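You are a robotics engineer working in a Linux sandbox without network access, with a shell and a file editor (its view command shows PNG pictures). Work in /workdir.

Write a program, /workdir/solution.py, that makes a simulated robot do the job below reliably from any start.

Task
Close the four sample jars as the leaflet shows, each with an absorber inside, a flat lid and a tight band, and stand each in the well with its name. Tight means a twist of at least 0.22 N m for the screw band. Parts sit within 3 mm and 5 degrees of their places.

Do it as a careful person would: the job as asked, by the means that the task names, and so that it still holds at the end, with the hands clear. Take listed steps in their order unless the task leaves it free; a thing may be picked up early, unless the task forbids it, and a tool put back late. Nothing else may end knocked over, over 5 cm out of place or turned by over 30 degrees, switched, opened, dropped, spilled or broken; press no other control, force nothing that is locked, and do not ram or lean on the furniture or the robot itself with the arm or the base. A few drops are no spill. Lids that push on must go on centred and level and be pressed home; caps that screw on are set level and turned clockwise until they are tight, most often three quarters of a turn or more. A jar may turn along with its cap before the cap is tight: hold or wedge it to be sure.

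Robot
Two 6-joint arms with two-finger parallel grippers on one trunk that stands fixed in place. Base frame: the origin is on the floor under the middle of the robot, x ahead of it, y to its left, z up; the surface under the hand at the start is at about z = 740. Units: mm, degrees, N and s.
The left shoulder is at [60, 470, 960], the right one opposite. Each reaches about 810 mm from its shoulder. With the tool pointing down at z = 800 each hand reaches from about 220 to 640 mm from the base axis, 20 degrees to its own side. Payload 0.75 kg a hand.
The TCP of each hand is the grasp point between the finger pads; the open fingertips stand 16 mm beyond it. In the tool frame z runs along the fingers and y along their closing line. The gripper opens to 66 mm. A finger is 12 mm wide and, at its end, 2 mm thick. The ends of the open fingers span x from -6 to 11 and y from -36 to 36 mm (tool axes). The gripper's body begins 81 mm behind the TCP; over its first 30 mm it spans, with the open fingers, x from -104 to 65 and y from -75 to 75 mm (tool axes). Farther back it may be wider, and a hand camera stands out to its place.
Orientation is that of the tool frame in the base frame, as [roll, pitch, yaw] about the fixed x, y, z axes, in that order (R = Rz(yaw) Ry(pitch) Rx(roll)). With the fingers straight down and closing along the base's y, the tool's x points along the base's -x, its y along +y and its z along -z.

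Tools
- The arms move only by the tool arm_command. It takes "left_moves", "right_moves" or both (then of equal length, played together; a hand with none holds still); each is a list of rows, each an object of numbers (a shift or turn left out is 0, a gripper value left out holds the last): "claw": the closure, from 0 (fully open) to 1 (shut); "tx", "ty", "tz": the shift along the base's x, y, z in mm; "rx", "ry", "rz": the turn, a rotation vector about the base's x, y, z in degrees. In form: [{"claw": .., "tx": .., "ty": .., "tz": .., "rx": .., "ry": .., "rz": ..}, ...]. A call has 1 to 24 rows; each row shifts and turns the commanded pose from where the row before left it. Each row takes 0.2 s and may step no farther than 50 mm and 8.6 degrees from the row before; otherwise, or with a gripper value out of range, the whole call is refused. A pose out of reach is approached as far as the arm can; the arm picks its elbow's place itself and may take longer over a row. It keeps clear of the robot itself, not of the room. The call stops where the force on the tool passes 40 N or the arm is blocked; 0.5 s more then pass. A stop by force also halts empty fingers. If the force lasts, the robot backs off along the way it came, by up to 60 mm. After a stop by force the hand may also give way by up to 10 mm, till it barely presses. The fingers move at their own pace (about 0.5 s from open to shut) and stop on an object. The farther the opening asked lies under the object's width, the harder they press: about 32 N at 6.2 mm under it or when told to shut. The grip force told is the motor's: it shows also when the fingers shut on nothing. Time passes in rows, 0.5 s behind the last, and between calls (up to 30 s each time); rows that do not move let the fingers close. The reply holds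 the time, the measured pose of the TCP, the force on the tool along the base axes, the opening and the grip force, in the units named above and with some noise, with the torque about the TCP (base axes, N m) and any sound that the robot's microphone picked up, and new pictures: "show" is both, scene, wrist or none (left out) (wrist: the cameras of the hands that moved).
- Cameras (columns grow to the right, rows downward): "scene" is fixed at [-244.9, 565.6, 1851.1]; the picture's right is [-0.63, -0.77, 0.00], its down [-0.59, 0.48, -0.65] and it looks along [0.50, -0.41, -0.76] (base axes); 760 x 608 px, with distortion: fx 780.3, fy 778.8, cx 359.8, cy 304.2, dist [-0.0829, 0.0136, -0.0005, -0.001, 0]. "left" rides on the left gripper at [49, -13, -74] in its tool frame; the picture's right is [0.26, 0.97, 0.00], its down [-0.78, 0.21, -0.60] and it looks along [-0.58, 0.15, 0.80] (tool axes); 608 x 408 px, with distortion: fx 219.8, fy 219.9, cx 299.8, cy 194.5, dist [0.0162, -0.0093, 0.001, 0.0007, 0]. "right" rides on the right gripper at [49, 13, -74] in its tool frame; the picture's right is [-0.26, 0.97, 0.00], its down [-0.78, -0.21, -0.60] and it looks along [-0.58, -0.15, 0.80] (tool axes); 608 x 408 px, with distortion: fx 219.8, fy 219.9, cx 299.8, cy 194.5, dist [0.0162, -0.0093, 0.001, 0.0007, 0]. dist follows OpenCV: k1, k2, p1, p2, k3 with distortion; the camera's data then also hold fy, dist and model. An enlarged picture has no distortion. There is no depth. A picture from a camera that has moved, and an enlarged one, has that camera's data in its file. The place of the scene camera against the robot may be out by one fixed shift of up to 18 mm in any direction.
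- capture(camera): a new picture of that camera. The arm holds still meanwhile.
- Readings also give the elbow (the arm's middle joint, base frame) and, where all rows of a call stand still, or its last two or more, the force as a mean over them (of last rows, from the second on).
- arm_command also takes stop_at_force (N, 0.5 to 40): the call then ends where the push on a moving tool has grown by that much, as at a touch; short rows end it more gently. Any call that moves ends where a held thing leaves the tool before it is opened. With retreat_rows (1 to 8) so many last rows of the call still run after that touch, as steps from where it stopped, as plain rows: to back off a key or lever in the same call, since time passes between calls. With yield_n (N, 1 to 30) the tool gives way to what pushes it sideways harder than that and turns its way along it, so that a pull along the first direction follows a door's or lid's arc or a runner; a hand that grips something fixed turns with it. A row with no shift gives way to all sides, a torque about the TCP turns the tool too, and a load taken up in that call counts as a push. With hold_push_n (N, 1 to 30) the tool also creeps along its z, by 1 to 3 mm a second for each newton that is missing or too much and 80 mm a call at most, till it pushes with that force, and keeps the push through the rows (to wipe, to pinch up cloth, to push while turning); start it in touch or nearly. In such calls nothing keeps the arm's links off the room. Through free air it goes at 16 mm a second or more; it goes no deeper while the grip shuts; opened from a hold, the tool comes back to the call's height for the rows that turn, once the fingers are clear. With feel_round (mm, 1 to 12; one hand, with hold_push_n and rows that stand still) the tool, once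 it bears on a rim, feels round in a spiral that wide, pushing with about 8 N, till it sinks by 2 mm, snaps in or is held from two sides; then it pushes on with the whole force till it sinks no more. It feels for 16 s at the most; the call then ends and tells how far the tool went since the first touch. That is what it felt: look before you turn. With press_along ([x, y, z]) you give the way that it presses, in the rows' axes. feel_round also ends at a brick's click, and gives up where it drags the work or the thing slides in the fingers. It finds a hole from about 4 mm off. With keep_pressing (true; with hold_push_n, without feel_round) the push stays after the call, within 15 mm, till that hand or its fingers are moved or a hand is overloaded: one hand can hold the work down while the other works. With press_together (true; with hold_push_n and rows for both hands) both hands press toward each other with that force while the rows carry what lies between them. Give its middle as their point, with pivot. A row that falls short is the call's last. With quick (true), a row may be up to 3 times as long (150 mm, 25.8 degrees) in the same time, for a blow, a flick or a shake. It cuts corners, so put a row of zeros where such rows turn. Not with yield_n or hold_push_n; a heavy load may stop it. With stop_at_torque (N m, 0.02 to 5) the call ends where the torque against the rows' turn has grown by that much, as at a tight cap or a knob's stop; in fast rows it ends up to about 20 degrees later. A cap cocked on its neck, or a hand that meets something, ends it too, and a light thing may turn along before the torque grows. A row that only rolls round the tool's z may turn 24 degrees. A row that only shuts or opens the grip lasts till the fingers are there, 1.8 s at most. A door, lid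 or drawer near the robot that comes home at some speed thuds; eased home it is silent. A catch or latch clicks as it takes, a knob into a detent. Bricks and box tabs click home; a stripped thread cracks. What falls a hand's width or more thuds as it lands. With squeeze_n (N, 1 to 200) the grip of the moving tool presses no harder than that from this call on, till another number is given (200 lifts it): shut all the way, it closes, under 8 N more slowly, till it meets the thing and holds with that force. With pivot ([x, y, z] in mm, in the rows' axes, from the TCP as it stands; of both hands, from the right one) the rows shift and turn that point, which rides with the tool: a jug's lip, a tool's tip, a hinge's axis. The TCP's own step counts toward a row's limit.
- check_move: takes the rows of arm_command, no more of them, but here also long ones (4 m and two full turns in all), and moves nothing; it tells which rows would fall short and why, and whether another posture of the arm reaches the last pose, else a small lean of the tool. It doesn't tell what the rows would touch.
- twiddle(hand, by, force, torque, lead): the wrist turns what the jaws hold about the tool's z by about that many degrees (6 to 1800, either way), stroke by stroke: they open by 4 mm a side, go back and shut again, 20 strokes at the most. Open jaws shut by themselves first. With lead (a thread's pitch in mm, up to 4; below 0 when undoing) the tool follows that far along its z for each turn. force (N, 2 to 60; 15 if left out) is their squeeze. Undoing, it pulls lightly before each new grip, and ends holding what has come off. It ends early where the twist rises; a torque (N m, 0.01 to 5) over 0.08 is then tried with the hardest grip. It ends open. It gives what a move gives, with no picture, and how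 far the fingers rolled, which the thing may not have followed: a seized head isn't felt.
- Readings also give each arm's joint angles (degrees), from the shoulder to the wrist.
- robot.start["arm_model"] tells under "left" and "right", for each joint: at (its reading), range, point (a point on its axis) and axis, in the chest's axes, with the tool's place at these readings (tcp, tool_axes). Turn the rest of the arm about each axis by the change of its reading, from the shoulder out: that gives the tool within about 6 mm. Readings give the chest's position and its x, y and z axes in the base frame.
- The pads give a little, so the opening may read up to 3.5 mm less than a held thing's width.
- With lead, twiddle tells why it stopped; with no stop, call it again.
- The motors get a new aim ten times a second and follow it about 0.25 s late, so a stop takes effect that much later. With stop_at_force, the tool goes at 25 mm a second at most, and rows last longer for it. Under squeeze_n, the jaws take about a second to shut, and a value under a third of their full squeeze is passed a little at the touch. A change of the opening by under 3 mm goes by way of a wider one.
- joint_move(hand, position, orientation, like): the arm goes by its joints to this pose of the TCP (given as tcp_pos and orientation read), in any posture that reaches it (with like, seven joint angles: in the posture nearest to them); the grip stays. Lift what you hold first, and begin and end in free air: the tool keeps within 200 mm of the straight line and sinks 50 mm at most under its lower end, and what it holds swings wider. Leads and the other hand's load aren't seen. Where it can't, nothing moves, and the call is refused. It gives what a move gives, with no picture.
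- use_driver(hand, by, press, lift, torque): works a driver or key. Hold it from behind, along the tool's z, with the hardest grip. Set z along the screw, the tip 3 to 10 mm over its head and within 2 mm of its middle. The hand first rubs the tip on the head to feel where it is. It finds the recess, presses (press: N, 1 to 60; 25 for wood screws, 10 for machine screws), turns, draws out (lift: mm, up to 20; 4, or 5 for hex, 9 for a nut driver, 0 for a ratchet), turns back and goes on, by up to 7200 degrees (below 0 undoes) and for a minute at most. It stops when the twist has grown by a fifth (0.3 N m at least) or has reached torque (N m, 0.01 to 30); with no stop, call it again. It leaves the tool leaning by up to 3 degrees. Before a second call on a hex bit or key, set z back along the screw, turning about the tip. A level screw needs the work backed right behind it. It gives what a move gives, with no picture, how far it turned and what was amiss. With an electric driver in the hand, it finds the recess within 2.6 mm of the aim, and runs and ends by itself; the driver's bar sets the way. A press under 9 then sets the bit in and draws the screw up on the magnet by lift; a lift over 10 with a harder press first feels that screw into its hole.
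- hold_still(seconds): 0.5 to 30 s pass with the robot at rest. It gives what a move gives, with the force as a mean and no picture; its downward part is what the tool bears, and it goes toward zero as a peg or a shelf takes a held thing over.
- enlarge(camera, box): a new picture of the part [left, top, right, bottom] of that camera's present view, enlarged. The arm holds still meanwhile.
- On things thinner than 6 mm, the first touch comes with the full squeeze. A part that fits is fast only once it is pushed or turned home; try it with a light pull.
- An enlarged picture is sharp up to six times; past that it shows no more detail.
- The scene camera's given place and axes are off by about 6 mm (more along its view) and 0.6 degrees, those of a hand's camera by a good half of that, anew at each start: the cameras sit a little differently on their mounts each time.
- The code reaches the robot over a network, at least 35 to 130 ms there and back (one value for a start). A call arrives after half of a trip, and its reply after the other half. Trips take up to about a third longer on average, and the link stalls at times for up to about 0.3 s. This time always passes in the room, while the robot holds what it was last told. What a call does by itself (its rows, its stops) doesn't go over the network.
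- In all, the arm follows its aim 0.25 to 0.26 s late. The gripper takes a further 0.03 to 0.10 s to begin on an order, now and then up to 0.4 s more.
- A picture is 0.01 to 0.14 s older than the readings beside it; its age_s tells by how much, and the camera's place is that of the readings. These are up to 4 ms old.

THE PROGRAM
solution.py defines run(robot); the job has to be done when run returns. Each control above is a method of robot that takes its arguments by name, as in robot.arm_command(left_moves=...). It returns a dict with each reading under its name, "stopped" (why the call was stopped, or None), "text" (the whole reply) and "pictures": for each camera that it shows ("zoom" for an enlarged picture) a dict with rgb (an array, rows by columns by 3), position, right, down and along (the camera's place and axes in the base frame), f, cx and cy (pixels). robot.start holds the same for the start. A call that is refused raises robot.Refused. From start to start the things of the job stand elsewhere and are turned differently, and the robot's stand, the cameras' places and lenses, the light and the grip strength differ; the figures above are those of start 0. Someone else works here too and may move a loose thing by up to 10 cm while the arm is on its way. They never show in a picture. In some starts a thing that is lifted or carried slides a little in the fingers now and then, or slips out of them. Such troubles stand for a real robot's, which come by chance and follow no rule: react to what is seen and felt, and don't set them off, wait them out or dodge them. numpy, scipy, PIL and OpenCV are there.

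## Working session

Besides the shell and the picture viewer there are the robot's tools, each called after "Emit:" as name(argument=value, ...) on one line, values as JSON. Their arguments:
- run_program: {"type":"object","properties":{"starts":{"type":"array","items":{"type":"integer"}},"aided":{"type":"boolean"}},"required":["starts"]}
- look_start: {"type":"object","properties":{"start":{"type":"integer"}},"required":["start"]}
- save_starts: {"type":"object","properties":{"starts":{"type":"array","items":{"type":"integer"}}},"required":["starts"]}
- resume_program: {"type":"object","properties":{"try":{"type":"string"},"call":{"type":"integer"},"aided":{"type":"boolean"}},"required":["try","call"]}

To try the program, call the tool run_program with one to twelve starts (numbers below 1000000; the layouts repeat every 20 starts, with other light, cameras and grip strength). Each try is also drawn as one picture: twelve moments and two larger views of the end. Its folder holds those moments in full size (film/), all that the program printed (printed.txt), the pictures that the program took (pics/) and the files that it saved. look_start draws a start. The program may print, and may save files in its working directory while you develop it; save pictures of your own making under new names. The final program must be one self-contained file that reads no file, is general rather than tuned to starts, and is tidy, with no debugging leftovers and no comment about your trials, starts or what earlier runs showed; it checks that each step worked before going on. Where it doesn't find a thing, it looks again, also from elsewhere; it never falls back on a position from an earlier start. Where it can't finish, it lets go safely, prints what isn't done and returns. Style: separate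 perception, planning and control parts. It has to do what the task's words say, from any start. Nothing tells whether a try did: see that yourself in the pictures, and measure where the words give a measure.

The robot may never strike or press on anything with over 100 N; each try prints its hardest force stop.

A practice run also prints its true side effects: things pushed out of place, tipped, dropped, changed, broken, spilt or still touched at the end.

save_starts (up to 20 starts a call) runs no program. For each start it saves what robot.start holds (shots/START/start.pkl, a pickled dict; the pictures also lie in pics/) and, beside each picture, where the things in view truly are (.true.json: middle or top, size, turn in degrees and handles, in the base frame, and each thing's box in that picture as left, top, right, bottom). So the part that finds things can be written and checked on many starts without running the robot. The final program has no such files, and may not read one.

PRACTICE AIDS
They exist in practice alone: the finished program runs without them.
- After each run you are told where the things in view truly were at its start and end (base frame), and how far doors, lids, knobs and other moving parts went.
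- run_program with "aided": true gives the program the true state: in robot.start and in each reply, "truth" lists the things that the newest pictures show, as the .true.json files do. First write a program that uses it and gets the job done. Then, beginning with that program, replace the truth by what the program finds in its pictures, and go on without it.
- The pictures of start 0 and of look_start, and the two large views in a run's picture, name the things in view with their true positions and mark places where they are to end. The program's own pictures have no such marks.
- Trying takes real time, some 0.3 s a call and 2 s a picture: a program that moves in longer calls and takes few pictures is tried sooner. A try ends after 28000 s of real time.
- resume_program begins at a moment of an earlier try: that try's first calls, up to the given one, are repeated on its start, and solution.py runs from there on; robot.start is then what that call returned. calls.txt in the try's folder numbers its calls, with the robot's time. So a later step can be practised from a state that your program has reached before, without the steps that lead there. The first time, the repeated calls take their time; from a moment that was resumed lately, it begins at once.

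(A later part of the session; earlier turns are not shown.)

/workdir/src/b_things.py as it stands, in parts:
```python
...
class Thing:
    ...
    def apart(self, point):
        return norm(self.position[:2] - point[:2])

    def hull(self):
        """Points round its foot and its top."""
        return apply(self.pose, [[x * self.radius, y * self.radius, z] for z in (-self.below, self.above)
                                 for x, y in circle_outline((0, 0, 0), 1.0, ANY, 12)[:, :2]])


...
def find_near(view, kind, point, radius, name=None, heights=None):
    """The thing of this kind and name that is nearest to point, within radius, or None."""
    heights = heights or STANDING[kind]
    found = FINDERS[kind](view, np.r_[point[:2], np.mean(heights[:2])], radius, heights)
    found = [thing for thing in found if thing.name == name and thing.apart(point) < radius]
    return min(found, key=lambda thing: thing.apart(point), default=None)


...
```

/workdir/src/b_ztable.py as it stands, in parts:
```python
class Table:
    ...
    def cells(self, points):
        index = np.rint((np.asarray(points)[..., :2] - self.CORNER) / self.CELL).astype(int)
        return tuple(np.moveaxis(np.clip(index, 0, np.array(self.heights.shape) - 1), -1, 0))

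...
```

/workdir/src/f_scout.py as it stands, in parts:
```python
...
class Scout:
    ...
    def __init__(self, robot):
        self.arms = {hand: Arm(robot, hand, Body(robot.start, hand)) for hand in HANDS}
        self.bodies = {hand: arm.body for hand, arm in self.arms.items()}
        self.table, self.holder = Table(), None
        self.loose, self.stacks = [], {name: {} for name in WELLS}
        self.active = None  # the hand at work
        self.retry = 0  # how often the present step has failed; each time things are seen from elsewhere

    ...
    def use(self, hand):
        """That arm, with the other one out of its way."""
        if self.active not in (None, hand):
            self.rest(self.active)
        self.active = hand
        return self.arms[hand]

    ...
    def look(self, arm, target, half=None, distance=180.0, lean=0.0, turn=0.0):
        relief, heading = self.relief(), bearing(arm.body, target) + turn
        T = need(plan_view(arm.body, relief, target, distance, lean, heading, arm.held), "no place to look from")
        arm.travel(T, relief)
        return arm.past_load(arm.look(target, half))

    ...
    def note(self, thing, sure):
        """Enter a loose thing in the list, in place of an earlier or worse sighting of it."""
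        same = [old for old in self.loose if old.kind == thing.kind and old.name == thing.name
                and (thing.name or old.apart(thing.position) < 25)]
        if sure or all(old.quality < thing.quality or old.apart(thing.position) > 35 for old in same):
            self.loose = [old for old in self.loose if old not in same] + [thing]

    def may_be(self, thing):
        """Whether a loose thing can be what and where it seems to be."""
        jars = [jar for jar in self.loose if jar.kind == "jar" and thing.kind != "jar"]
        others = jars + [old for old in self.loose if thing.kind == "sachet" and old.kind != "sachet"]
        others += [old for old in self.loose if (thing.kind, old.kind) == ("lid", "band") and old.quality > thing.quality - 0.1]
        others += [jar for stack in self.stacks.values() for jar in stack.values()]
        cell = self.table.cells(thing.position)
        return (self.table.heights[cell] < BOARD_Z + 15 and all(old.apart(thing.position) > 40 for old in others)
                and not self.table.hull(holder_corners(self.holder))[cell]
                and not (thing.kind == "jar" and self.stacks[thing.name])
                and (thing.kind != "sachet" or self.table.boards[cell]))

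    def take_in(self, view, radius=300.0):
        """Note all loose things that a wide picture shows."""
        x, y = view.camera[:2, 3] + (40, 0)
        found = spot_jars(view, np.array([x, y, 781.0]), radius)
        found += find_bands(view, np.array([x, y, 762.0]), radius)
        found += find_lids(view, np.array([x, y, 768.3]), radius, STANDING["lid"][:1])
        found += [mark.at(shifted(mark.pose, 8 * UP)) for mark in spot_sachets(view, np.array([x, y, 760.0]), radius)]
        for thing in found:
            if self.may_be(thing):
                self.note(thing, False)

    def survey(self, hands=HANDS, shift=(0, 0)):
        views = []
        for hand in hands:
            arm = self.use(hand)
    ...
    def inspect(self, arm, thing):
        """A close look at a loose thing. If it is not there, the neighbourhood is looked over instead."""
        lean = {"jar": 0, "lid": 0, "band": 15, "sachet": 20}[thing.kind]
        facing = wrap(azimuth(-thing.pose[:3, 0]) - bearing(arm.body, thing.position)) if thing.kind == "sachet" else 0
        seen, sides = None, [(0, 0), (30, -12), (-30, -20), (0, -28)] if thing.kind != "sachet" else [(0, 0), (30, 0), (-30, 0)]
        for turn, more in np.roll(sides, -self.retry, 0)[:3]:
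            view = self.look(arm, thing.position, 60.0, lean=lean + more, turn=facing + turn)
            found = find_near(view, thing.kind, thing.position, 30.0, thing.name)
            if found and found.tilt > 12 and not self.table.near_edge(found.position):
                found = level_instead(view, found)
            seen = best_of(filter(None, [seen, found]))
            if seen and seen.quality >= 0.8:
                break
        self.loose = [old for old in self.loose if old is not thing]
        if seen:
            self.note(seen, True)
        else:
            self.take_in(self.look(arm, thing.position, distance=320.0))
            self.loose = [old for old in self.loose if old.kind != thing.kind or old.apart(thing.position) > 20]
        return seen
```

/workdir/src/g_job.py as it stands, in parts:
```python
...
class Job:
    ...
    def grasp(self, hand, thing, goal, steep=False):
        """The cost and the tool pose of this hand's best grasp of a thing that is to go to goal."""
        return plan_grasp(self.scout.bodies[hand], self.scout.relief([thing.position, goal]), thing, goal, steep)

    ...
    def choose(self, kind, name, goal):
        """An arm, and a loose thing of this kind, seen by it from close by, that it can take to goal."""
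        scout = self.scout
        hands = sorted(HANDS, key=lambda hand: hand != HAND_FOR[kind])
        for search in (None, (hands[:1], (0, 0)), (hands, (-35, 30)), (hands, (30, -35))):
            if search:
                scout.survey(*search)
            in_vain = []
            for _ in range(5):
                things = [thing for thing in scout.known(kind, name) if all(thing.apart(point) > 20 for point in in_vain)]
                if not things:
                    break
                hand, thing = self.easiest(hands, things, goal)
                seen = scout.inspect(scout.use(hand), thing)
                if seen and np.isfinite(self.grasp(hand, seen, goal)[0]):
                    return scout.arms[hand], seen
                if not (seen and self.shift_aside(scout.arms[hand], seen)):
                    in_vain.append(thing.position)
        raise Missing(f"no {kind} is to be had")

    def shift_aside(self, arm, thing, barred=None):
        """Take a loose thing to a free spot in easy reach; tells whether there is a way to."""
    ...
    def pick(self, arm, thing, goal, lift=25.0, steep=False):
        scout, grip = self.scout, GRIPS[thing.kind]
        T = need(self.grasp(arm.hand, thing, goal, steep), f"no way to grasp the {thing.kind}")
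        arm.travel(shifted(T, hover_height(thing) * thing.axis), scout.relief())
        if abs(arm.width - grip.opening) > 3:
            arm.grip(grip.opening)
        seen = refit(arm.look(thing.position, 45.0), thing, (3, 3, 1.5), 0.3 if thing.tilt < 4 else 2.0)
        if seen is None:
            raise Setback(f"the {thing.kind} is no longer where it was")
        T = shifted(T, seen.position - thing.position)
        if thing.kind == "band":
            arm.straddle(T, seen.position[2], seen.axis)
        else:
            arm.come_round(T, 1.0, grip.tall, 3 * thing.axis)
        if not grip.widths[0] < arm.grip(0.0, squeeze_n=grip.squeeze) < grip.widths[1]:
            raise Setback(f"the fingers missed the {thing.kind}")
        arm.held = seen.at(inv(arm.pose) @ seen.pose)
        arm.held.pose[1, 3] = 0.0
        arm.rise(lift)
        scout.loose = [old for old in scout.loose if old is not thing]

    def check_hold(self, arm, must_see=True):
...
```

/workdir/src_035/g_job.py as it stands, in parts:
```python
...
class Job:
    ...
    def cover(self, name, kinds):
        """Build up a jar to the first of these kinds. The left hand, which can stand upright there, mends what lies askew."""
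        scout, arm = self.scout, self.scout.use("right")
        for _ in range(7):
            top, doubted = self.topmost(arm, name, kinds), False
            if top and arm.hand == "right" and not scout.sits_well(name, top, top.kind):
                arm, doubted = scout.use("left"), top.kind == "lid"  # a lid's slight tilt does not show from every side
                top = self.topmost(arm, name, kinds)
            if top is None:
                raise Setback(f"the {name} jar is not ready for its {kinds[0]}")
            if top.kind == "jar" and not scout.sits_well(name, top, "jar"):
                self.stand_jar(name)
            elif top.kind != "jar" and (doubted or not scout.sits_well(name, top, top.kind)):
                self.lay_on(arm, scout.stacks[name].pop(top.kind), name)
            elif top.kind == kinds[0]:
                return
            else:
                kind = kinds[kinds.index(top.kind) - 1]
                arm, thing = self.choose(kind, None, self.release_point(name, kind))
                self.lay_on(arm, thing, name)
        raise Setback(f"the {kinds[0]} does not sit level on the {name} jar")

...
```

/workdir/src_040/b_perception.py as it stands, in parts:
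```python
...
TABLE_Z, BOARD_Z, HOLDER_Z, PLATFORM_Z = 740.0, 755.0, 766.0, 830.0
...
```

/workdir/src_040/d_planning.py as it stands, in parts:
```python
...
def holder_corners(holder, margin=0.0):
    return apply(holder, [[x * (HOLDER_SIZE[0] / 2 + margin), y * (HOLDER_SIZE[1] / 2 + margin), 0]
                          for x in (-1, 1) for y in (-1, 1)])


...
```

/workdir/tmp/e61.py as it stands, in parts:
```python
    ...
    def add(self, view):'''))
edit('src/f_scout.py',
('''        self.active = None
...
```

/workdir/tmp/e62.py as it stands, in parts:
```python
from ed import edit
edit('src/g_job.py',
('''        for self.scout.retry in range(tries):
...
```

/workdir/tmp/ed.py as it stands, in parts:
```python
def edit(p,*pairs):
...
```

View /workdir/tmp/a.png

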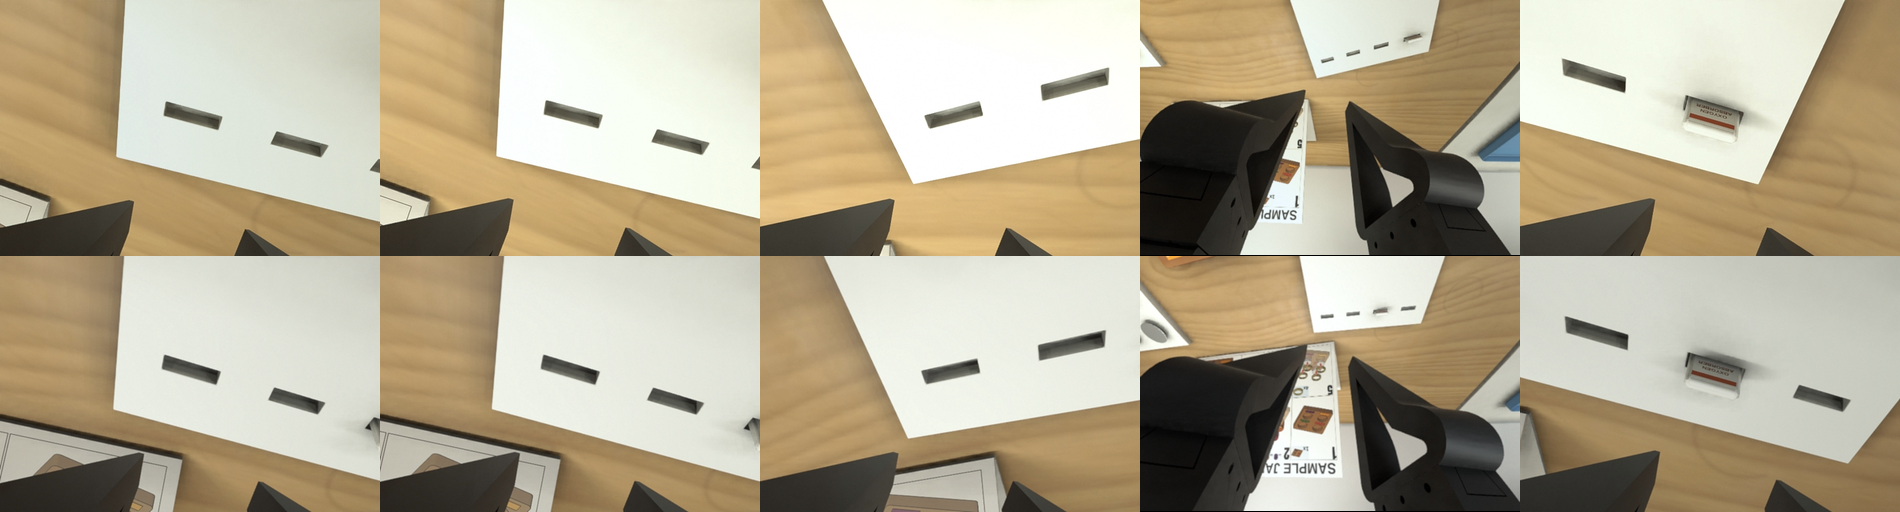

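```bash
cd /workdir; sed -n 325,384p runs/042_start146/o.txt | grep -v "refit None" | cut -c1-150; grep -n "===== add_sachet" runs/042_start162/o.txt; awk '/===== add_sachet/{n++} n>=3' runs/042_start162/o.txt | grep -v "refit None\|trim\|slid" | cut -c1-150 | head -60; sed -n 1,190p src/d_planning.py
```

```text
pic 76 t=665 call=385 add_sachet/choose/inspect
  near None TRUE ([421.0, 124.0, 787.0], 135.0, 180)
pic 77 t=669 call=387 add_sachet/choose/inspect
  refit ('band', None, array([328.5,  18.5, 762.8]), 'tilt', 12.2, 'q', 0.8) moved [ 0.  -0.1  0.1] TRUE ([476.0, -243.0, 762.0], -104.0, 0)
  refit ('band', None, array([341.2, 113.2, 763.3]), 'tilt', 13.8, 'q', 0.73) moved [-0.1  0.1  0.4] TRUE ([476.0, -243.0, 762.0], -104.0, 0)
pic 78 t=674 call=389 add_sachet/choose/inspect
  near None TRUE ([556.0, 475.0, 760.0], -76.0, 90)
pic 79 t=676 call=391 add_sachet/choose/inspect
  near None TRUE ([556.0, 475.0, 760.0], -76.0, 90)
pic 80 t=679 call=393 add_sachet/choose/inspect
  near None TRUE ([556.0, 475.0, 760.0], -76.0, 90)
pic 81 t=682 call=395 add_sachet/choose/inspect
pic 82 t=687 call=397 add_sachet/choose/inspect
  near None TRUE ([556.0, 475.0, 760.0], -76.0, 90)
pic 83 t=688 call=399 add_sachet/choose/inspect
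  near None TRUE ([556.0, 475.0, 760.0], -76.0, 90)
pic 84 t=691 call=401 add_sachet/choose/inspect
  near None TRUE ([556.0, 475.0, 760.0], -76.0, 90)
pic 85 t=694 call=403 add_sachet/choose/inspect
pic 86 t=699 call=405 add_sachet/choose/inspect
  near None TRUE ([556.0, 475.0, 760.0], -76.0, 90)
pic 87 t=701 call=407 add_sachet/choose/inspect
  near None TRUE ([556.0, 475.0, 760.0], -76.0, 90)
pic 88 t=704 call=409 add_sachet/choose/inspect
  near None TRUE ([556.0, 475.0, 760.0], -76.0, 90)
pic 89 t=706 call=411 add_sachet/choose/inspect
pic 90 t=715 call=414 add_sachet/choose/inspect
  near None TRUE ([401.0, 28.0, 787.0], -59.0, 180)
pic 91 t=718 call=416 add_sachet/choose/inspect
  near None TRUE ([401.0, 28.0, 787.0], -59.0, 180)
pic 92 t=722 call=418 add_sachet/choose/inspect
  near None TRUE ([401.0, 28.0, 787.0], -59.0, 180)
pic 93 t=725 call=420 add_sachet/choose/inspect
pic 94 t=733 call=423 add_sachet/choose/survey
275:===== add_sachet ['pumpkin'] call 299 real 544 cpu 50
293:===== add_sachet ['tomato'] call 325 real 574 cpu 51
311:===== add_sachet ['beet'] call 350 real 607 cpu 52
329:===== add_sachet ['spinach'] call 376 real 640 cpu 53
===== add_sachet ['beet'] call 350 real 607 cpu 52
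pic 76 t=587 call=352 add_sachet/choose/inspect
  near ('sachet', None, array([588.7, 330.4, 768. ]), 'tilt', 0.0, 'q', 0.8) TRUE ([586.0, 327.0, 760.0], -90.0, 90)
  grip 40.0 -> 40.5 at [587.32 330.76 802.09] lean 20 F [ 4.  -1.7  4.7] q [ 18.  39.  86. -11.  37.  21.]
pic 77 t=592 call=356 add_sachet/pick
  near ('sachet', None, array([588.6, 330.1, 768. ]), 'tilt', 0.0, 'q', 0.8) TRUE ([586.0, 327.0, 760.0], -90.0, 90)
  refit ('sachet', None, array([588.6, 330.1, 768. ]), 'tilt', 0.0, 'q', 0.8) moved [-0.1 -0.3  0. ] TRUE ([586.0, 327.0, 760.0], -90.0, 90)
  grip 0.0 -> 24.4 at [588.67 329.84 781.47] lean 20 F [ 6.8 -1.5  0.5] q [ 18.  41.  86. -12.  34.  21.]
  held ('sachet', None, array([402.9, 124.3, 836.6]), 'tilt', 34.4, 'q', 0.8) in tool [ 4.74  0.   12.6 ] w 24.4
pic 78 t=610 call=366 add_sachet/glance
  holder None TRUE ([372.0, 79.0, 753.0], 93.0, 0)
  RELEASE left sachet [403.83, 123.55, 813.89] tilt 34.4 TRUE ([403.0, 124.0, 808.0], -30.0, 124) None None
  grip 33.4 -> 33.5 at [400.01 117.07 824.74] lean 55 F [  4.6 -11.2  -0.1] q [ 63.  59.  57. -45.  99. 125.]
pic 79 t=628 call=376 add_sachet/has_sachet/look_in
===== add_sachet ['spinach'] call 376 real 640 cpu 53
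pic 80 t=634 call=379 add_sachet/choose/inspect
  near None TRUE ([404.0, 33.0, 787.0], -66.0, 180)
pic 81 t=637 call=381 add_sachet/choose/inspect
  near None TRUE ([404.0, 33.0, 787.0], -66.0, 180)
pic 82 t=640 call=383 add_sachet/choose/inspect
  near None TRUE ([404.0, 33.0, 787.0], -66.0, 180)
pic 83 t=643 call=385 add_sachet/choose/inspect
pic 84 t=651 call=388 add_sachet/choose/inspect
  near ('sachet', None, array([588.1, 386.5, 768. ]), 'tilt', 0.0, 'q', 0.8) TRUE ([586.0, 383.0, 760.0], -90.0, 90)
pic 85 t=655 call=390 add_sachet/choose/survey
pic 86 t=658 call=392 add_sachet/choose/survey
pic 87 t=661 call=394 add_sachet/choose/survey
pic 88 t=664 call=396 add_sachet/choose/survey
pic 89 t=666 call=398 add_sachet/choose/survey
  refit ('band', None, array([321.5, 123.2, 773.4]), 'tilt', 19.0, 'q', 0.66) moved [-0.7 -0.5  3.2] TRUE ([395.0, -115.0, 762.0], -108.0, 0)
  refit ('band', None, array([330.8,  20.8, 762.9]), 'tilt', 23.7, 'q', 0.69) moved [-0.1  0.   0.3] TRUE ([395.0, -115.0, 762.0], -108.0, 0)
  refit ('band', None, array([769.6, 136.2, 764.8]), 'tilt', 22.4, 'q', 0.67) moved [0.1 0.1 0.5] TRUE ([395.0, -115.0, 762.0], -108.0, 0)
  refit ('band', None, array([753. ,  75.2, 762.8]), 'tilt', 14.3, 'q', 0.62) moved [ 0.  -0.1  0.2] TRUE ([395.0, -115.0, 762.0], -108.0, 0)
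survey 
    ('band', None, array([ 315.2, -263.2,  753.9]), 'tilt', 0.0, 'q', 0.83) 
    ('band', None, array([ 399.9, -114. ,  766.8]), 'tilt', 0.0, 'q', 0.99) 
    ('band', None, array([ 508.2, -250.6,  768.2]), 'tilt', 0.0, 'q', 0.94) 
    ('band', None, array([ 462.8, -375.7,  768.1]), 'tilt', 0.0, 'q', 0.95) 
    ('lid', None, array([ 585.3, -148.7,  768.2]), 'tilt', 0.0, 'q', 0.94) 
    ('lid', None, array([ 497.9, -152.1,  767.4]), 'tilt', 0.0, 'q', 1.0) 
    ('lid', None, array([ 594. , -325. ,  767.1]), 'tilt', 0.0, 'q', 1.0) 
    ('lid', None, array([ 590.8, -235.2,  767.6]), 'tilt', 0.0, 'q', 0.93) 
    ('lid', None, array([575.4, 380.4, 768.1]), 'tilt', 0.0, 'q', 0.72) 
    ('sachet', None, array([588.1, 386.5, 768. ]), 'tilt', 0.0, 'q', 0.8) 
    ('sachet', None, array([583.6, 272. , 768. ]), 'tilt', 0.0, 'q', 0.8) 
    ('sachet', None, array([583.5, 327.7, 768. ]), 'tilt', 0.0, 'q', 0.8) 
    ('sachet', None, array([584.7, 441.4, 768. ]), 'tilt', 0.0, 'q', 0.8)
pic 90 t=681 call=400 add_sachet/choose/inspect
  near None TRUE ([586.0, 383.0, 760.0], -90.0, 90)
pic 91 t=683 call=402 add_sachet/choose/inspect
  near None TRUE ([586.0, 383.0, 760.0], -90.0, 90)
pic 92 t=686 call=404 add_sachet/choose/inspect
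  near None TRUE ([586.0, 383.0, 760.0], -90.0, 90)
pic 93 t=688 call=406 add_sachet/choose/inspect
pic 94 t=694 call=408 add_sachet/choose/inspect
  near None TRUE ([586.0, 383.0, 760.0], -90.0, 90)
pic 95 t=696 call=410 add_sachet/choose/inspect
  near None TRUE ([586.0, 383.0, 760.0], -90.0, 90)
pic 96 t=700 call=412 add_sachet/choose/inspect
  near None TRUE ([586.0, 383.0, 760.0], -90.0, 90)


# ======================================================================== planning

GAZE = (300.0, 100.0)  # the middle of what a hand's camera sees clear of the fingers
GAZE_PAST = (300.0, 58.0)  # the same, clear of a held lid or band as well
OPEN = 66.0
TRANSIT_Z = 838.0  # above everything that stands on the table, bar the leaflet

# How each kind is held: the opening before, the squeeze, the height on the thing that meets which depth of
# the tool and within how much, the openings that show a good hold, and the leans against its axis to choose from.
Grip = namedtuple("Grip", "opening squeeze height depth tall widths leans")
GRIPS = {"jar": Grip(OPEN, 200, 2.7, 9.0, 2.0, (48.5, 58.5), range(-32, 25, 8)),
         "sachet": Grip(40.0, 10, 1.0, 11.0, 1.2, (20.0, 29.0), range(20, 36, 5)),
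         "lid": Grip(OPEN, 10, -1.0, 13.3, 0.6, (47.0, 54.0), range(-38, 41, 6)),
         "band": Grip(OPEN, 25, -4.0, 12.0, 1.0, (55.0, 60.5), range(-38, 41, 6))}
STEEP_LEANS = range(-48, 49, 8)  # for a jar that is only to be set down within easier reach
# A sachet is let go on a slant, so that it falls flat; this is its pose about the point that is aimed.
SLANT = pose(R=rot([0, 35, 0])) @ pose([0, 0, 8])


def hand_points(opening):
    """Points on the outside of the fingers and of the gripper's body, in the tool frame."""
    sections = [(16, -4, 10.5, 2.5), (8, -5.5, 12, 6), (-5, -9.5, 14, 11), (-20, -14, 17, 18), (-40, -20, 23, 45)]
    fingers = [[x, side * (opening / 2 + y), z] for z, front, back, thickness in sections
               for x in np.linspace(front, back, 3) for y in np.linspace(0, thickness, 3) for side in (-1, 1)]
    return np.array(fingers + [[x, y, -81] for x in np.linspace(-104, 65, 7) for y in np.linspace(-75, 75, 7)])


OPEN_HAND = hand_points(OPEN)


def well(holder, name):
    return apply(holder, [*WELLS[name], 0])


def holder_corners(holder, margin=0.0):
    return apply(holder, [[x * (HOLDER_SIZE[0] / 2 + margin), y * (HOLDER_SIZE[1] / 2 + margin), 0]
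                          for x in (-1, 1) for y in (-1, 1)])


class Relief:
    """The height of whatever stands on each spot of the table."""

    def __init__(self, table, holder, things):
        self.table, self.heights = table, table.heights.copy()
        solids = [(thing.hull(), thing.top) for thing in things]
        for corners, top in solids + ([] if holder is None else [(holder_corners(holder), HOLDER_Z)]):
            under = table.hull(corners)
            self.heights[under] = np.maximum(self.heights[under], top)
        self.close, self.wide = (cv2.dilate(self.heights, table.disc(margin)) for margin in (2.1, 8.1))

    def room(self, points, heights=None):
        """How far the lowest of these points is above what lies under or beside it."""
        return (points[:, 2] - (self.wide if heights is None else heights)[self.table.cells(points)]).min()

    def crowding(self, points):
        """A cost for coming near things; infinite for running into them."""
        room = self.room(points, self.close)
        return np.inf if room < -2 else max(0, 2 - room) + min(max(0, -self.room(points)), 10) / 6


def strain(body, T):
    """How awkward the arm's posture is at T; infinite where it should not go."""
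    if not 240 < body.chain.span(T) < 596:
        return np.inf
    q = body.joints(T)
    room = np.minimum(q - body.chain.limits[:, 0], body.chain.limits[:, 1] - q)
    if q[4] < 17 or room.min() < 6 or abs(q[3]) > 100:
        return np.inf
    return (max(0, 55 - q[2]) / 15) ** 2 + (max(0, 40 - q[4]) / 20) ** 2 + (q[3] / 90) ** 2 + (q[5] / 150) ** 2


def cheapest(options):
    """The first of least cost among (cost, choice) pairs."""
    return min(options, key=lambda option: option[0], default=(np.inf, None))


def bearing(body, point):
    return azimuth(point - body.chain.shoulder)


def drawn_in(body, T, span=592.0):
    """T, moved toward the shoulder if its wrist would be farther from it than span."""
    wrist = apply(T, body.chain.wrist_in_tool) - body.chain.shoulder
    excess = norm(wrist[:2]) - math.sqrt(max(span ** 2 - wrist[2] ** 2, 300.0 ** 2))
    return shifted(T, -max(excess, 0) * np.r_[unit(wrist[:2]), 0])


def plan_route(body, relief, start, goal, solid):
    """Poses over start and goal, and any between, that take the tool's solid points clear of all."""
    def raised(T, floor):
        lift = floor - apply(T, solid)[:, 2].min()
        return drawn_in(body, shifted(T, lift * UP)) if lift > 0 else T

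    def shortfall(route):
        joints = [body.joints(T) for T in route]
        points = np.vstack([apply(body.tool(a + f * (b - a)), solid) for a, b in zip(joints, joints[1:])
                            for f in np.linspace(0.1, 0.9, 7)])
        return max(0, TRANSIT_Z - 6 - points[:, 2].min(), 8 - relief.room(points))

    options = []
    for floor in TRANSIT_Z + np.array([0, 20, 45]):
        first, last = raised(start, floor), raised(goal, floor)
        hub = raised(drawn_in(body, body.tool((body.joints(first) + body.joints(last)) / 2), 460.0), floor + 20)
        for route in ([first, last], [first, hub, last]):
            options.append((shortfall(route), route))
            if options[-1][0] == 0:
                return route
    return cheapest(options)[1]


def gazing(body, target, R, distance, pixel=GAZE):
    """The tool pose with axes R whose camera sees target at that pixel and distance."""
    ray = unit(np.r_[(pixel - body.lens.centre) / body.lens.focal, 1])
    return pose(target - R @ apply(body.mount, ray * distance), R)


def plan_view(body, relief, target, distance, lean, heading, held=None):
    """A tool pose for a clear look at target, as near this lean and heading as the arm likes."""
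    options, solid = [], np.vstack([OPEN_HAND] + ([held.hull()] if held else []))
    for turn in range(-90, 91, 30):
        for more in range(-24, 41, 8):
            T = gazing(body, target, tool_axes(heading + turn, lean + more), distance, GAZE_PAST if held else GAZE)
            sight = target + np.outer([45, 60, 75, 90], unit(apply(T, body.mount[:3, 3]) - target))
            if relief.room(apply(T, solid)) > 10:
                options.append(((more / 10) ** 2 + (turn / 70) ** 2 + 4 * (relief.room(sight) < 0) + strain(body, T), T))
    return cheapest(options)


def calibration_views(body, holder, count):
    """Views of the holder with the joints set as differently as may be."""
    found = []
    for distance in (230, 300):
        for turn in (-70, -35, 0, 35, 70):
            for lean in (-10, 10, 30, 50):
                for side in (-25, 0, 25):
                    R = rot_z(bearing(body, holder)) @ rot([side, 0, 0]) @ tool_axes(0, lean) @ rot_z(turn)
                    T = gazing(body, holder, R, distance)
                    points = apply(T, OPEN_HAND)
                    if points[:, 2].min() > 870 and points[:, 0].max() < holder[0] + 160 and strain(body, T) < 2.5:
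                        found.append((body.joints(T) * [2, 1, 1, 0.7, 1, 0.5], T))
    chosen = [min(found, key=lambda f: strain(body, f[1]))]
    while len(chosen) < count:
        chosen.append(max(found, key=lambda f: min(norm(f[0] - c[0]) for c in chosen)))
    route = [chosen.pop(0)]
    while chosen:
        route.append(chosen.pop(int(np.argmin([norm(c[0] - route[-1][0]) for c in chosen]))))
    return [T for _, T in route]


def grasp_pose(thing, heading, lean):
    grip, R = GRIPS[thing.kind], thing.pose[:3, :3] @ tool_axes(heading, lean)
    return pose(apply(thing.pose, [0, 0, grip.height]) - R @ [PAD_X, 0, grip.depth], R)


def hover_height(thing):
    """How far a grasp must be drawn back for the fingertips to be well clear of the thing."""
    return 18.0 + thing.above - GRIPS[thing.kind].height


def carried_frame(held):
    """The frame, in the tool's, that is to be level over the goal when a held thing is let go."""
    return held.pose @ inv(SLANT) if held.kind == "sachet" else held.pose


def levelled(T, held, goal):
    """The tool pose near T that has the held thing level at goal."""
    frame = carried_frame(held)
    R = rot_between((T @ frame)[:3, 2], UP) @ T[:3, :3]
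    return pose(goal - R @ frame[:3, 3], R)


def plan_release(body, relief, held, goal):
    """The best tool pose in which to let a held thing go at goal."""
    hand, options = hand_points(GRIPS[held.kind].opening), []
    for spin in range(0, 360, 15):
        T = pose(goal, rot_z(spin)) @ inv(carried_frame(held))
        cost = strain(body, T) if body.chain.span(shifted(T, 25 * UP)) < 596 else np.inf
        if np.isfinite(cost):
            options.append((cost + relief.crowding(apply(T, hand)), T))
    return cheapest(options)


def can_leave(body, T, back):
    """Whether the hand can draw back from T and rise on to where it travels."""
    return np.isfinite(strain(body, shifted(T, back)) + strain(body, drawn_in(body, shifted(T, back + 50 * UP), 570.0)))


def plan_grasp(body, relief, thing, goal, steep=False):
```

```bash
cd /workdir; cp -r src src_042; cd tmp; python - <<'E'
from ed import edit
edit('src/f_scout.py',
('''        self.active = None  # the hand at work
''','''        self.gone = []  # things that were taken away, or proved not to be there; their places may deceive again
        self.active = None  # the hand at work
'''),
(('    def may_be','    def take_in'),'''    def forget(self, thing):
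        self.loose = [old for old in self.loose if old is not thing]
        self.gone.append(thing)

    def may_be(self, thing):
        """Whether a loose thing can be what and where it seems to be."""
        rivals = {"jar": (), "sachet": ("jar", "lid", "band"), "lid": ("jar", "band"), "band": ("jar",)}[thing.kind]
        others = [old for old in self.loose if old.kind in rivals
                  and (old.kind == "jar" or old.quality > (0.85 if thing.kind == "sachet" else thing.quality - 0.1))]
        others += [jar for stack in self.stacks.values() for jar in stack.values()]
        cell = self.table.cells(thing.position)
        return (self.table.heights[cell] < BOARD_Z + 15 and all(old.apart(thing.position) > 40 for old in others)
                and not self.table.hull(holder_corners(self.holder))[cell]
                and not (thing.kind == "jar" and self.stacks[thing.name])
                and (thing.kind != "sachet" or self.table.boards[cell]))

'''),
('''            if self.may_be(thing):
                self.note(thing, False)
''','''            if self.may_be(thing):
                if thing.quality < 0.85 and any(old.kind == thing.kind and old.apart(thing.position) < 20 for old in self.gone):
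                    thing.quality /= 2
                self.note(thing, False)
        self.loose = [thing for thing in self.loose if thing.kind != "sachet" or self.may_be(thing)]
'''),
('''        self.loose = [old for old in self.loose if old is not thing]
        if seen:
            self.note(seen, True)
        else:
            self.take_in(self.look(arm, thing.position, distance=320.0))
            self.loose = [old for old in self.loose if old.kind != thing.kind or old.apart(thing.position) > 20]
        return seen
''','''        if seen:
            self.loose = [old for old in self.loose if old is not thing]
            self.note(seen, True)
        else:
            self.forget(thing)
            self.take_in(self.look(arm, thing.position, distance=320.0))
            self.loose = [old for old in self.loose if old.kind != thing.kind or old.apart(thing.position) > 20]
        return seen

    def verify_around(self, arm, thing):
        """A close look at whatever was poorly seen beside a thing; what does not bear that look is forgotten."""
        for other in [old for old in self.loose if old is not thing and old.quality < 0.85 and old.kind != "jar"
                      and (old.kind, thing.kind) != ("sachet", "sachet") and old.apart(thing.position) < 100]:
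            seen = find_near(self.look(arm, other.position, 60.0, lean=10), other.kind, other.position, 30.0)
            self.forget(other)
            if seen and seen.quality > 0.75 and seen.apart(thing.position) > 0.9 * (seen.radius + thing.radius):
                self.note(seen, True)
'''))
edit('src/g_job.py',
('''            for _ in range(5):
                things = [thing for thing in scout.known''','''            for _ in range(7):
                things = [thing for thing in scout.known'''),
('''                seen = scout.inspect(scout.use(hand), thing)
                if seen and np.isfinite(self.grasp(hand, seen, goal)[0]):
                    return scout.arms[hand], seen
                if not (seen and self.shift_aside(scout.arms[hand], seen)):
''','''                arm = scout.use(hand)
                seen = scout.inspect(arm, thing)
                if seen and self.grasp(hand, seen, goal)[0] > 25:
                    scout.verify_around(arm, seen)
                if seen and np.isfinite(self.grasp(hand, seen, goal)[0]):
                    return arm, seen
                if not (seen and self.shift_aside(arm, seen)):
'''),
('''        scout.loose = [old for old in scout.loose if old is not thing]
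''','''        scout.forget(thing)
'''))
E
cd ..; for s in 144 150; do echo "### $s"; grep -n "=====\|!!" runs/042_start$s/o.txt | grep -B1 -A1 "!!"; done; cat tmp/o3.sh
```

```text
### 144
90:===== fetch_holder [] call 54 real 240 cpu 34
97:!! Setback: the band is no longer where it was.
174:===== <lambda> [] call 161 real 394 cpu 46
--
728:===== tighten ['spinach'] call 881 real 1214 cpu 83
871:!! Setback: the band on the spinach jar is not tight.
977:===== tighten ['beet'] call 1261 real 1684 cpu 88
--
1180:===== rest ['right'] call 1564 real 2075 cpu 96
1181:!! All four jars are closed and stand in their wells.
### 150
529:===== square_lid ['tomato'] call 667 real 961 cpu 61
675:!! Setback: the lid does not sit level on the tomato jar.
741:===== <lambda> [] call 978 real 1290 cpu 75
--
1193:===== rest ['right'] call 1660 real 2111 cpu 104
1194:!! All four jars are closed and stand in their wells.
#!/bin/bash
# o3.sh run from to
sed -n "$2,$3p" /workdir/runs/$1/o.txt | grep -v "joints allow" | sed -e 's/array(//g; s/np.float64//g; s/None, //g; s/  */ /g; s/\.0,/,/g; s/\.0\]/]/g; s/\.0)/)/g' | cut -c1-200
```

```bash
cd /workdir; tmp/o3.sh 042_start144 728 977 | grep "screw\|refit\|!!\|NUDGE\|seated\|RELEASE"; echo; tmp/o3.sh 042_start150 529 741 | grep "!!\|NUDGE\|seated\|RELEASE\|refit"
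```

```text
 seated ('band', [417.1, 40.4, 815. ]), 'tilt', 0.2, 'q', 0.99) TRUE ([417, 36, 809], -113, 0)
 refit ('band', [417.5, 39.9, 815.2]), 'tilt', 0.6, 'q', 0.97) moved [ 0.4 -0.5 0.2] TRUE ([417, 36, 809], -113, 0)
 screw (280, 8, 11, 0.15) False q5 -144.0 [417.9 38.3 812.7] F [-2. 4. 15.] M 0.11 w 57.2 (806, -28) (779, -64)
 refit ('band', [418.6, 39.3, 812.4]), 'tilt', 0.6, 'q', 0.96) moved [ 1.1 -0.6 -2.8] TRUE ([418, 36, 806], -29, 0)
 screw (280, 8, 11, 0.15) True q5 19.0 [420.7 37.6 811.2] F [-6. 7. 1.] M -0.08 w 57.2 (805, -135) (779, -74)
 refit ('band', [419.2, 39. , 811.2]), 'tilt', 0.6, 'q', 0.95) moved [ 0.5 -0.3 -1.2] TRUE ([418, 36, 805], -134, 0)
 screw (72, 4, 18, 0.27) False q5 101.0 [410.2 28.4 782.3] F [-4. 4. 0.] M -0.03 w 51.2 (805, -139) (779, -78)
 refit ('band', [419.8, 39.6, 811.5]), 'tilt', 0.6, 'q', 0.98) moved [0.7 0.6 0.2] TRUE ([419, 36, 805], -139, 0)
 screw (72, 4, 20, 0.27) True q5 113.0 [417.6 33.9 802.9] F [ 1. -1. 2.] M -0.15 w 55.4 (805, -148) (779, -87)
 refit ('band', [419.1, 38.6, 811.3]), 'tilt', 0.6, 'q', 0.97) moved [-0.8 -1. -0.2] TRUE ([418, 35, 805], -149, 0)
 screw (72, 4, 22, 0.27) False q5 105.0 [411.8 26.6 781.4] F [-1. 2. 0.] M 0.1 w 50.9 (805, -155) (779, -94)
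 refit ('band', [420.5, 38.9, 811.4]), 'tilt', 0.5, 'q', 0.98) moved [1.5 0.3 0.1] TRUE ([420, 35, 805], -156, 0)
 screw (72, 4, 22, 0.27) False q5 104.0 [412.1 26.5 781.4] F [-4. 5. 1.] M 0.01 w 51.0 (805, -160) (779, -98)
 refit ('band', [421.2, 39.2, 811.4]), 'tilt', 0.5, 'q', 0.97) moved [0.7 0.3 0. ] TRUE ([420, 36, 805], -159, 0)
 screw (72, 4, 22, 0.27) False q5 101.0 [412.2 25.9 781.4] F [ 4. -7. 3.] M -0.06 w 50.7 (805, -166) (779, -104)
 refit ('band', [422.3, 37.9, 811.3]), 'tilt', 0.4, 'q', 0.97) moved [ 1.1 -1.3 -0.2] TRUE ([421, 34, 805], -166, 0)
 screw (72, 4, 22, 0.27) False q5 106.0 [416.1 28.9 782.6] F [ 8. -11. -0.] M -0.08 w 52.1 (805, -171) (779, -109)
 refit ('band', [422.9, 38.6, 811.1]), 'tilt', 0.5, 'q', 0.97) moved [ 0.6 0.7 -0.1] TRUE ([422, 35, 805], -171, 0)
 screw (72, 4, 22, 0.27) False q5 111.0 [414.7 23.2 782. ] F [ 7. -11. 2.] M -0.11 w 50.8 (805, -178) (779, -116)
 refit ('band', [423.3, 38.5, 811.2]), 'tilt', 0.6, 'q', 0.96) moved [ 0.4 -0.1 0.1] TRUE ([422, 35, 805], -178, 0)
 screw (72, 4, 22, 0.27) True q5 116.0 [421.2 32.9 802.1] F [ 1. -2. -0.] M -0.06 w 55.6 (805, 173) (779, -125)
!! Setback: the band on the spinach jar is not tight.
 seated ('band', [422.6, 38.3, 811.1]), 'tilt', 0.2, 'q', 0.99) TRUE ([422, 34, 805], 173, 0)
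 refit ('band', [423.3, 37.9, 811.3]), 'tilt', 0.5, 'q', 0.97) moved [ 0.7 -0.4 0.3] TRUE ([422, 34, 805], 173, 0)
 screw (72, 4, 18, 0.27) False q5 94.0 [414.6 27.3 781.3] F [-4. 6. 1.] M -0.09 w 50.7 (805, 166) (779, -132)
 refit ('band', [425.4, 37.4, 811.2]), 'tilt', 0.5, 'q', 0.97) moved [ 2.1 -0.4 -0.1] TRUE ([424, 34, 805], 166, 0)
 screw (72, 4, 20, 0.27) False q5 98.0 [419.3 26.7 783.9] F [ 14. -16. 2.] M -0.1 w 51.8 (805, 152) (779, -146)
 refit ('band', [427.6, 35.7, 811.2]), 'tilt', 0.5, 'q', 0.96) moved [ 2.3 -1.7 -0.1] TRUE ([427, 32, 805], 152, 0)
 screw (72, 4, 22, 0.27) False q5 103.0 [419.4 23.6 781.1] F [ 5. -8. 2.] M -0.02 w 50.7 (805, 147) (779, -150)
 refit ('band', [428.1, 35.6, 811.4]), 'tilt', 0.6, 'q', 0.95) moved [ 0.4 -0.1 0.2] TRUE ([427, 32, 805], 147, 0)
 screw (72, 4, 22, 0.27) False q5 98.0 [417.8 22.4 781.7] F [ 0. -2. 2.] M -0.06 w 50.3 (805, 141) (779, -157)
 refit ('band', [429.5, 34.9, 811.1]), 'tilt', 0.5, 'q', 0.97) moved [ 1.4 -0.7 -0.3] TRUE ([428, 31, 805], 141, 0)
 screw (72, 4, 22, 0.27) False q5 111.0 [420.9 19. 789.6] F [-2. 2. -2.] M -0.1 w 50.5 (805, 134) (779, -164)
 refit ('band', [430.2, 35.9, 811.3]), 'tilt', 0.6, 'q', 0.97) moved [0.6 1. 0.2] TRUE ([429, 32, 805], 134, 0)
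 screw (72, 4, 22, 0.27) True q5 119.0 [427.4 27.8 802.5] F [-5. 5. -0.] M -0.12 w 55.2 (805, 132) (779, -165)
 refit ('band', [430.4, 35.2, 811.4]), 'tilt', 0.5, 'q', 0.96) moved [ 0.3 -0.7 0.1] TRUE ([430, 31, 805], 133, 0)
 screw (72, 4, 22, 0.27) True q5 116.0 [427.9 28.9 802.9] F [-6. 7. 0.] M -0.08 w 55.6 (805, 128) (779, -169)
 refit ('band', [429.8, 35.3, 811.2]), 'tilt', 0.5, 'q', 0.97) moved [-0.7 0.1 -0.1] TRUE ([429, 32, 805], 128, 0)

 seated ('lid', [334.4, 128.9, 809. ]), 'tilt', 0.1, 'q', 0.97) TRUE ([333, 128, 807], -91, 0)
 refit ('lid', [334.4, 128.9, 809.1]), 'tilt', 0.8, 'q', 0.91) moved [-0. -0. 0.2] TRUE ([333, 128, 807], -91, 0)
 NUDGE True ('lid', [334.4, 128.9, 809. ]), 'tilt', 0.1, 'q', 0.97) off [ 1. 0.2 -1.1] TRUE (([333, 128, 807], -91, 0), ([332, 128, 779], 65, 0)) -> ([332, 129, 807], -91, 0) ([332, 129, 779], 65, 0)
 seated ('lid', [333.7, 129.6, 808.1]), 'tilt', 5.9, 'q', 0.93) TRUE ([332, 129, 807], -91, 0)
 refit ('lid', [333.8, 129.2, 808.5]), 'tilt', 1.7, 'q', 0.96) moved [ 0.1 -0.4 0.4] TRUE ([332, 129, 807], -91, 0)
 RELEASE left lid [333.39, 129.23, 815.4] tilt 0.4 TRUE ([332, 130, 815], -91, 1) ([332, 130, 786], 66, 1) [0, 0, 29]
 seated ('lid', [333.2, 130. , 808.9]), 'tilt', 5.4, 'q', 0.93) TRUE ([332, 129, 807], -91, 0)
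 refit ('lid', [333.6, 129.7, 808.7]), 'tilt', 2.8, 'q', 0.88) moved [ 0.4 -0.3 -0.2] TRUE ([332, 129, 807], -91, 0)
 NUDGE True ('lid', [333.2, 130. , 808.9]), 'tilt', 5.4, 'q', 0.93) off [-0.2 1.1 -1.2] TRUE (([332, 129, 807], -91, 0), ([332, 129, 779], 66, 0)) -> ([333, 129, 807], -91, 0) ([333, 129, 779], 66, 0)
 seated ('lid', [333.8, 129.6, 808.3]), 'tilt', 5.4, 'q', 0.91) TRUE ([333, 129, 807], -91, 0)
 refit ('lid', [333.4, 129.2, 809. ]), 'tilt', 1, 'q', 0.99) moved [-0.3 -0.4 0.6] TRUE ([333, 129, 807], -91, 0)
 RELEASE left lid [333.25, 129.2, 815.06] tilt 0.4 TRUE ([332, 130, 814], -91, 1) ([332, 130, 785], 66, 1) [0, 0, 29]
 seated ('lid', [332.2, 129.8, 809. ]), 'tilt', 0.1, 'q', 0.97) TRUE ([330, 129, 807], -92, 0)
 refit ('lid', [333.2, 129.3, 809.7]), 'tilt', 0.7, 'q', 0.86) moved [ 1. -0.5 0.8] TRUE ([330, 129, 807], -92, 0)
 NUDGE True ('lid', [332.2, 129.8, 809. ]), 'tilt', 0.1, 'q', 0.97) off [-1.2 1.1 -1. ] TRUE (([330, 129, 807], -92, 0), ([331, 130, 779], 65, 0)) -> ([333, 128, 807], -93, 0) ([333, 128, 779], 65, 0)
 seated ('lid', [334.6, 128.9, 809.1]), 'tilt', 6.2, 'q', 0.94) TRUE ([333, 128, 807], -93, 0)
 refit ('lid', [336.2, 127.8, 810.1]), 'tilt', 1.1, 'q', 0.99) moved [ 1.6 -1. 0.9] TRUE ([333, 128, 807], -93, 0)
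 RELEASE left lid [333.36, 128.9, 815.71] tilt 1.0 TRUE ([331, 129, 813], -92, 1) ([333, 128, 779], 64, 0) [-2, 1, 34]
 seated ('lid', [333.7, 128.8, 809.3]), 'tilt', 0.1, 'q', 0.99) TRUE ([332, 128, 807], -92, 0)
 refit ('lid', [333.9, 128.7, 809.1]), 'tilt', 0.7, 'q', 0.93) moved [ 0.2 -0.1 -0.3] TRUE ([332, 128, 807], -92, 0)
 NUDGE True ('lid', [333.7, 128.8, 809.3]), 'tilt', 0.1, 'q', 0.99) off [ 0.2 0.1 -1. ] TRUE (([332, 128, 807], -92, 0), ([333, 128, 779], 64, 0)) -> ([332, 130, 807], -92, 0) ([332, 130, 779], 64, 0)
 seated ('lid', [333.8, 131. , 808.3]), 'tilt', 3.5, 'q', 0.98) TRUE ([332, 130, 807], -92, 0)
 refit ('lid', [333.1, 131.6, 809.3]), 'tilt', 3.5, 'q', 0.88) moved [-0.6 0.6 1.1] TRUE ([332, 130, 807], -92, 0)
 RELEASE left lid [333.38, 128.47, 816.62] tilt 0.5 TRUE ([333, 128, 815], -92, 3) ([332, 129, 785], 63, 3) [1, -1, 30]
 seated ('lid', [331.3, 132.4, 810.7]), 'tilt', 5, 'q', 0.98) TRUE ([329, 132, 809], -90, 5)
 refit ('lid', [330.3, 131.3, 811.3]), 'tilt', 5.1, 'q', 0.94) moved [-1. -1.1 0.6] TRUE ([329, 132, 809], -90, 5)
 NUDGE True ('lid', [331.3, 132.4, 810.7]), 'tilt', 5, 'q', 0.98) off [-1.9 3.7 0.6] TRUE (([329, 132, 809], -90, 5), ([332, 129, 779], 63, 0)) -> ([329, 131, 809], -90, 5) ([331, 128, 779], 65, 0)
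 seated ('lid', [330.7, 130.9, 810.6]), 'tilt', 5, 'q', 0.96) TRUE ([329, 131, 809], -90, 5)
 refit ('lid', [330.8, 130.8, 810.6]), 'tilt', 4.1, 'q', 0.97) moved [ 0.1 -0.1 0. ] TRUE ([329, 131, 809], -90, 5)
 RELEASE left lid [333.29, 128.85, 816.97] tilt 0.3 TRUE ([332, 129, 816], -91, 9) ([334, 128, 786], 64, 4) [-2, 1, 30]
!! Setback: the lid does not sit level on the tomato jar.
 seated ('lid', [330.9, 135.2, 810.4]), 'tilt', 8.2, 'q', 0.95) TRUE ([329, 135, 809], -96, 10)
 NUDGE False ('lid', [330.9, 135.2, 810.4]), 'tilt', 8.2, 'q', 0.95) off [-2.4 6.4 0.3] TRUE (([329, 135, 809], -96, 10), ([332, 129, 779], 63, 0)) -> ([329, 135, 809], -96, 10) ([332, 129, 779], 63, 
 refit ('lid', [330.9, 135.1, 810.9]), 'tilt', 9, 'q', 0.97) moved [-0. -0.1 0.5] TRUE ([329, 135, 809], -96, 10)
 RELEASE left lid [333.36, 129.12, 816.95] tilt 0.1 TRUE ([332, 130, 816], -95, 1) ([333, 130, 779], 62, 0) [-1, 0, 37]
 seated ('lid', [334.2, 129.9, 808.9]), 'tilt', 0.1, 'q', 1) TRUE ([332, 130, 807], -95, 0)
 refit ('lid', [334.1, 129.9, 809.1]), 'tilt', 0.8, 'q', 0.98) moved [-0.1 -0. 0.3] TRUE ([332, 130, 807], -95, 0)
 NUDGE True ('lid', [334.2, 129.9, 808.9]), 'tilt', 0.1, 'q', 1) off [ 0.8 1.3 -1. ] TRUE (([332, 130, 807], -95, 0), ([333, 130, 779], 62, 0)) -> ([332, 129, 807], -95, 0) ([332, 129, 779], 62, 0)
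 seated ('lid', [333.6, 128.8, 809.3]), 'tilt', 5.9, 'q', 0.94) TRUE ([332, 129, 807], -95, 0)
 refit ('lid', [333.2, 128.6, 809.5]), 'tilt', 0.9, 'q', 0.95) moved [-0.3 -0.3 0.2] TRUE ([332, 129, 807], -95, 0)
 RELEASE left lid [333.62, 128.59, 816.38] tilt 0.8 TRUE ([333, 129, 814], -95, 0) ([332, 129, 785], 63, 0) [1, 0, 29]
 seated ('lid', [333.3, 129.7, 808.9]), 'tilt', 6, 'q', 0.97) TRUE ([332, 129, 807], -95, 0)
 refit ('lid', [333. , 129.6, 809.4]), 'tilt', 3.9, 'q', 0.82) moved [-0.2 -0.1 0.4] TRUE ([332, 129, 807], -95, 0)
 NUDGE True ('lid', [333.3, 129.7, 808.9]), 'tilt', 6, 'q', 0.97) off [ 0. 1. -1.1] TRUE (([332, 129, 807], -95, 0), ([332, 130, 779], 63, 0)) -> ([332, 129, 807], -95, 0) ([331, 130, 779], 63, 0)
 seated ('lid', [333.8, 129.8, 809.2]), 'tilt', 0.1, 'q', 0.98) TRUE ([332, 129, 807], -95, 0)
```

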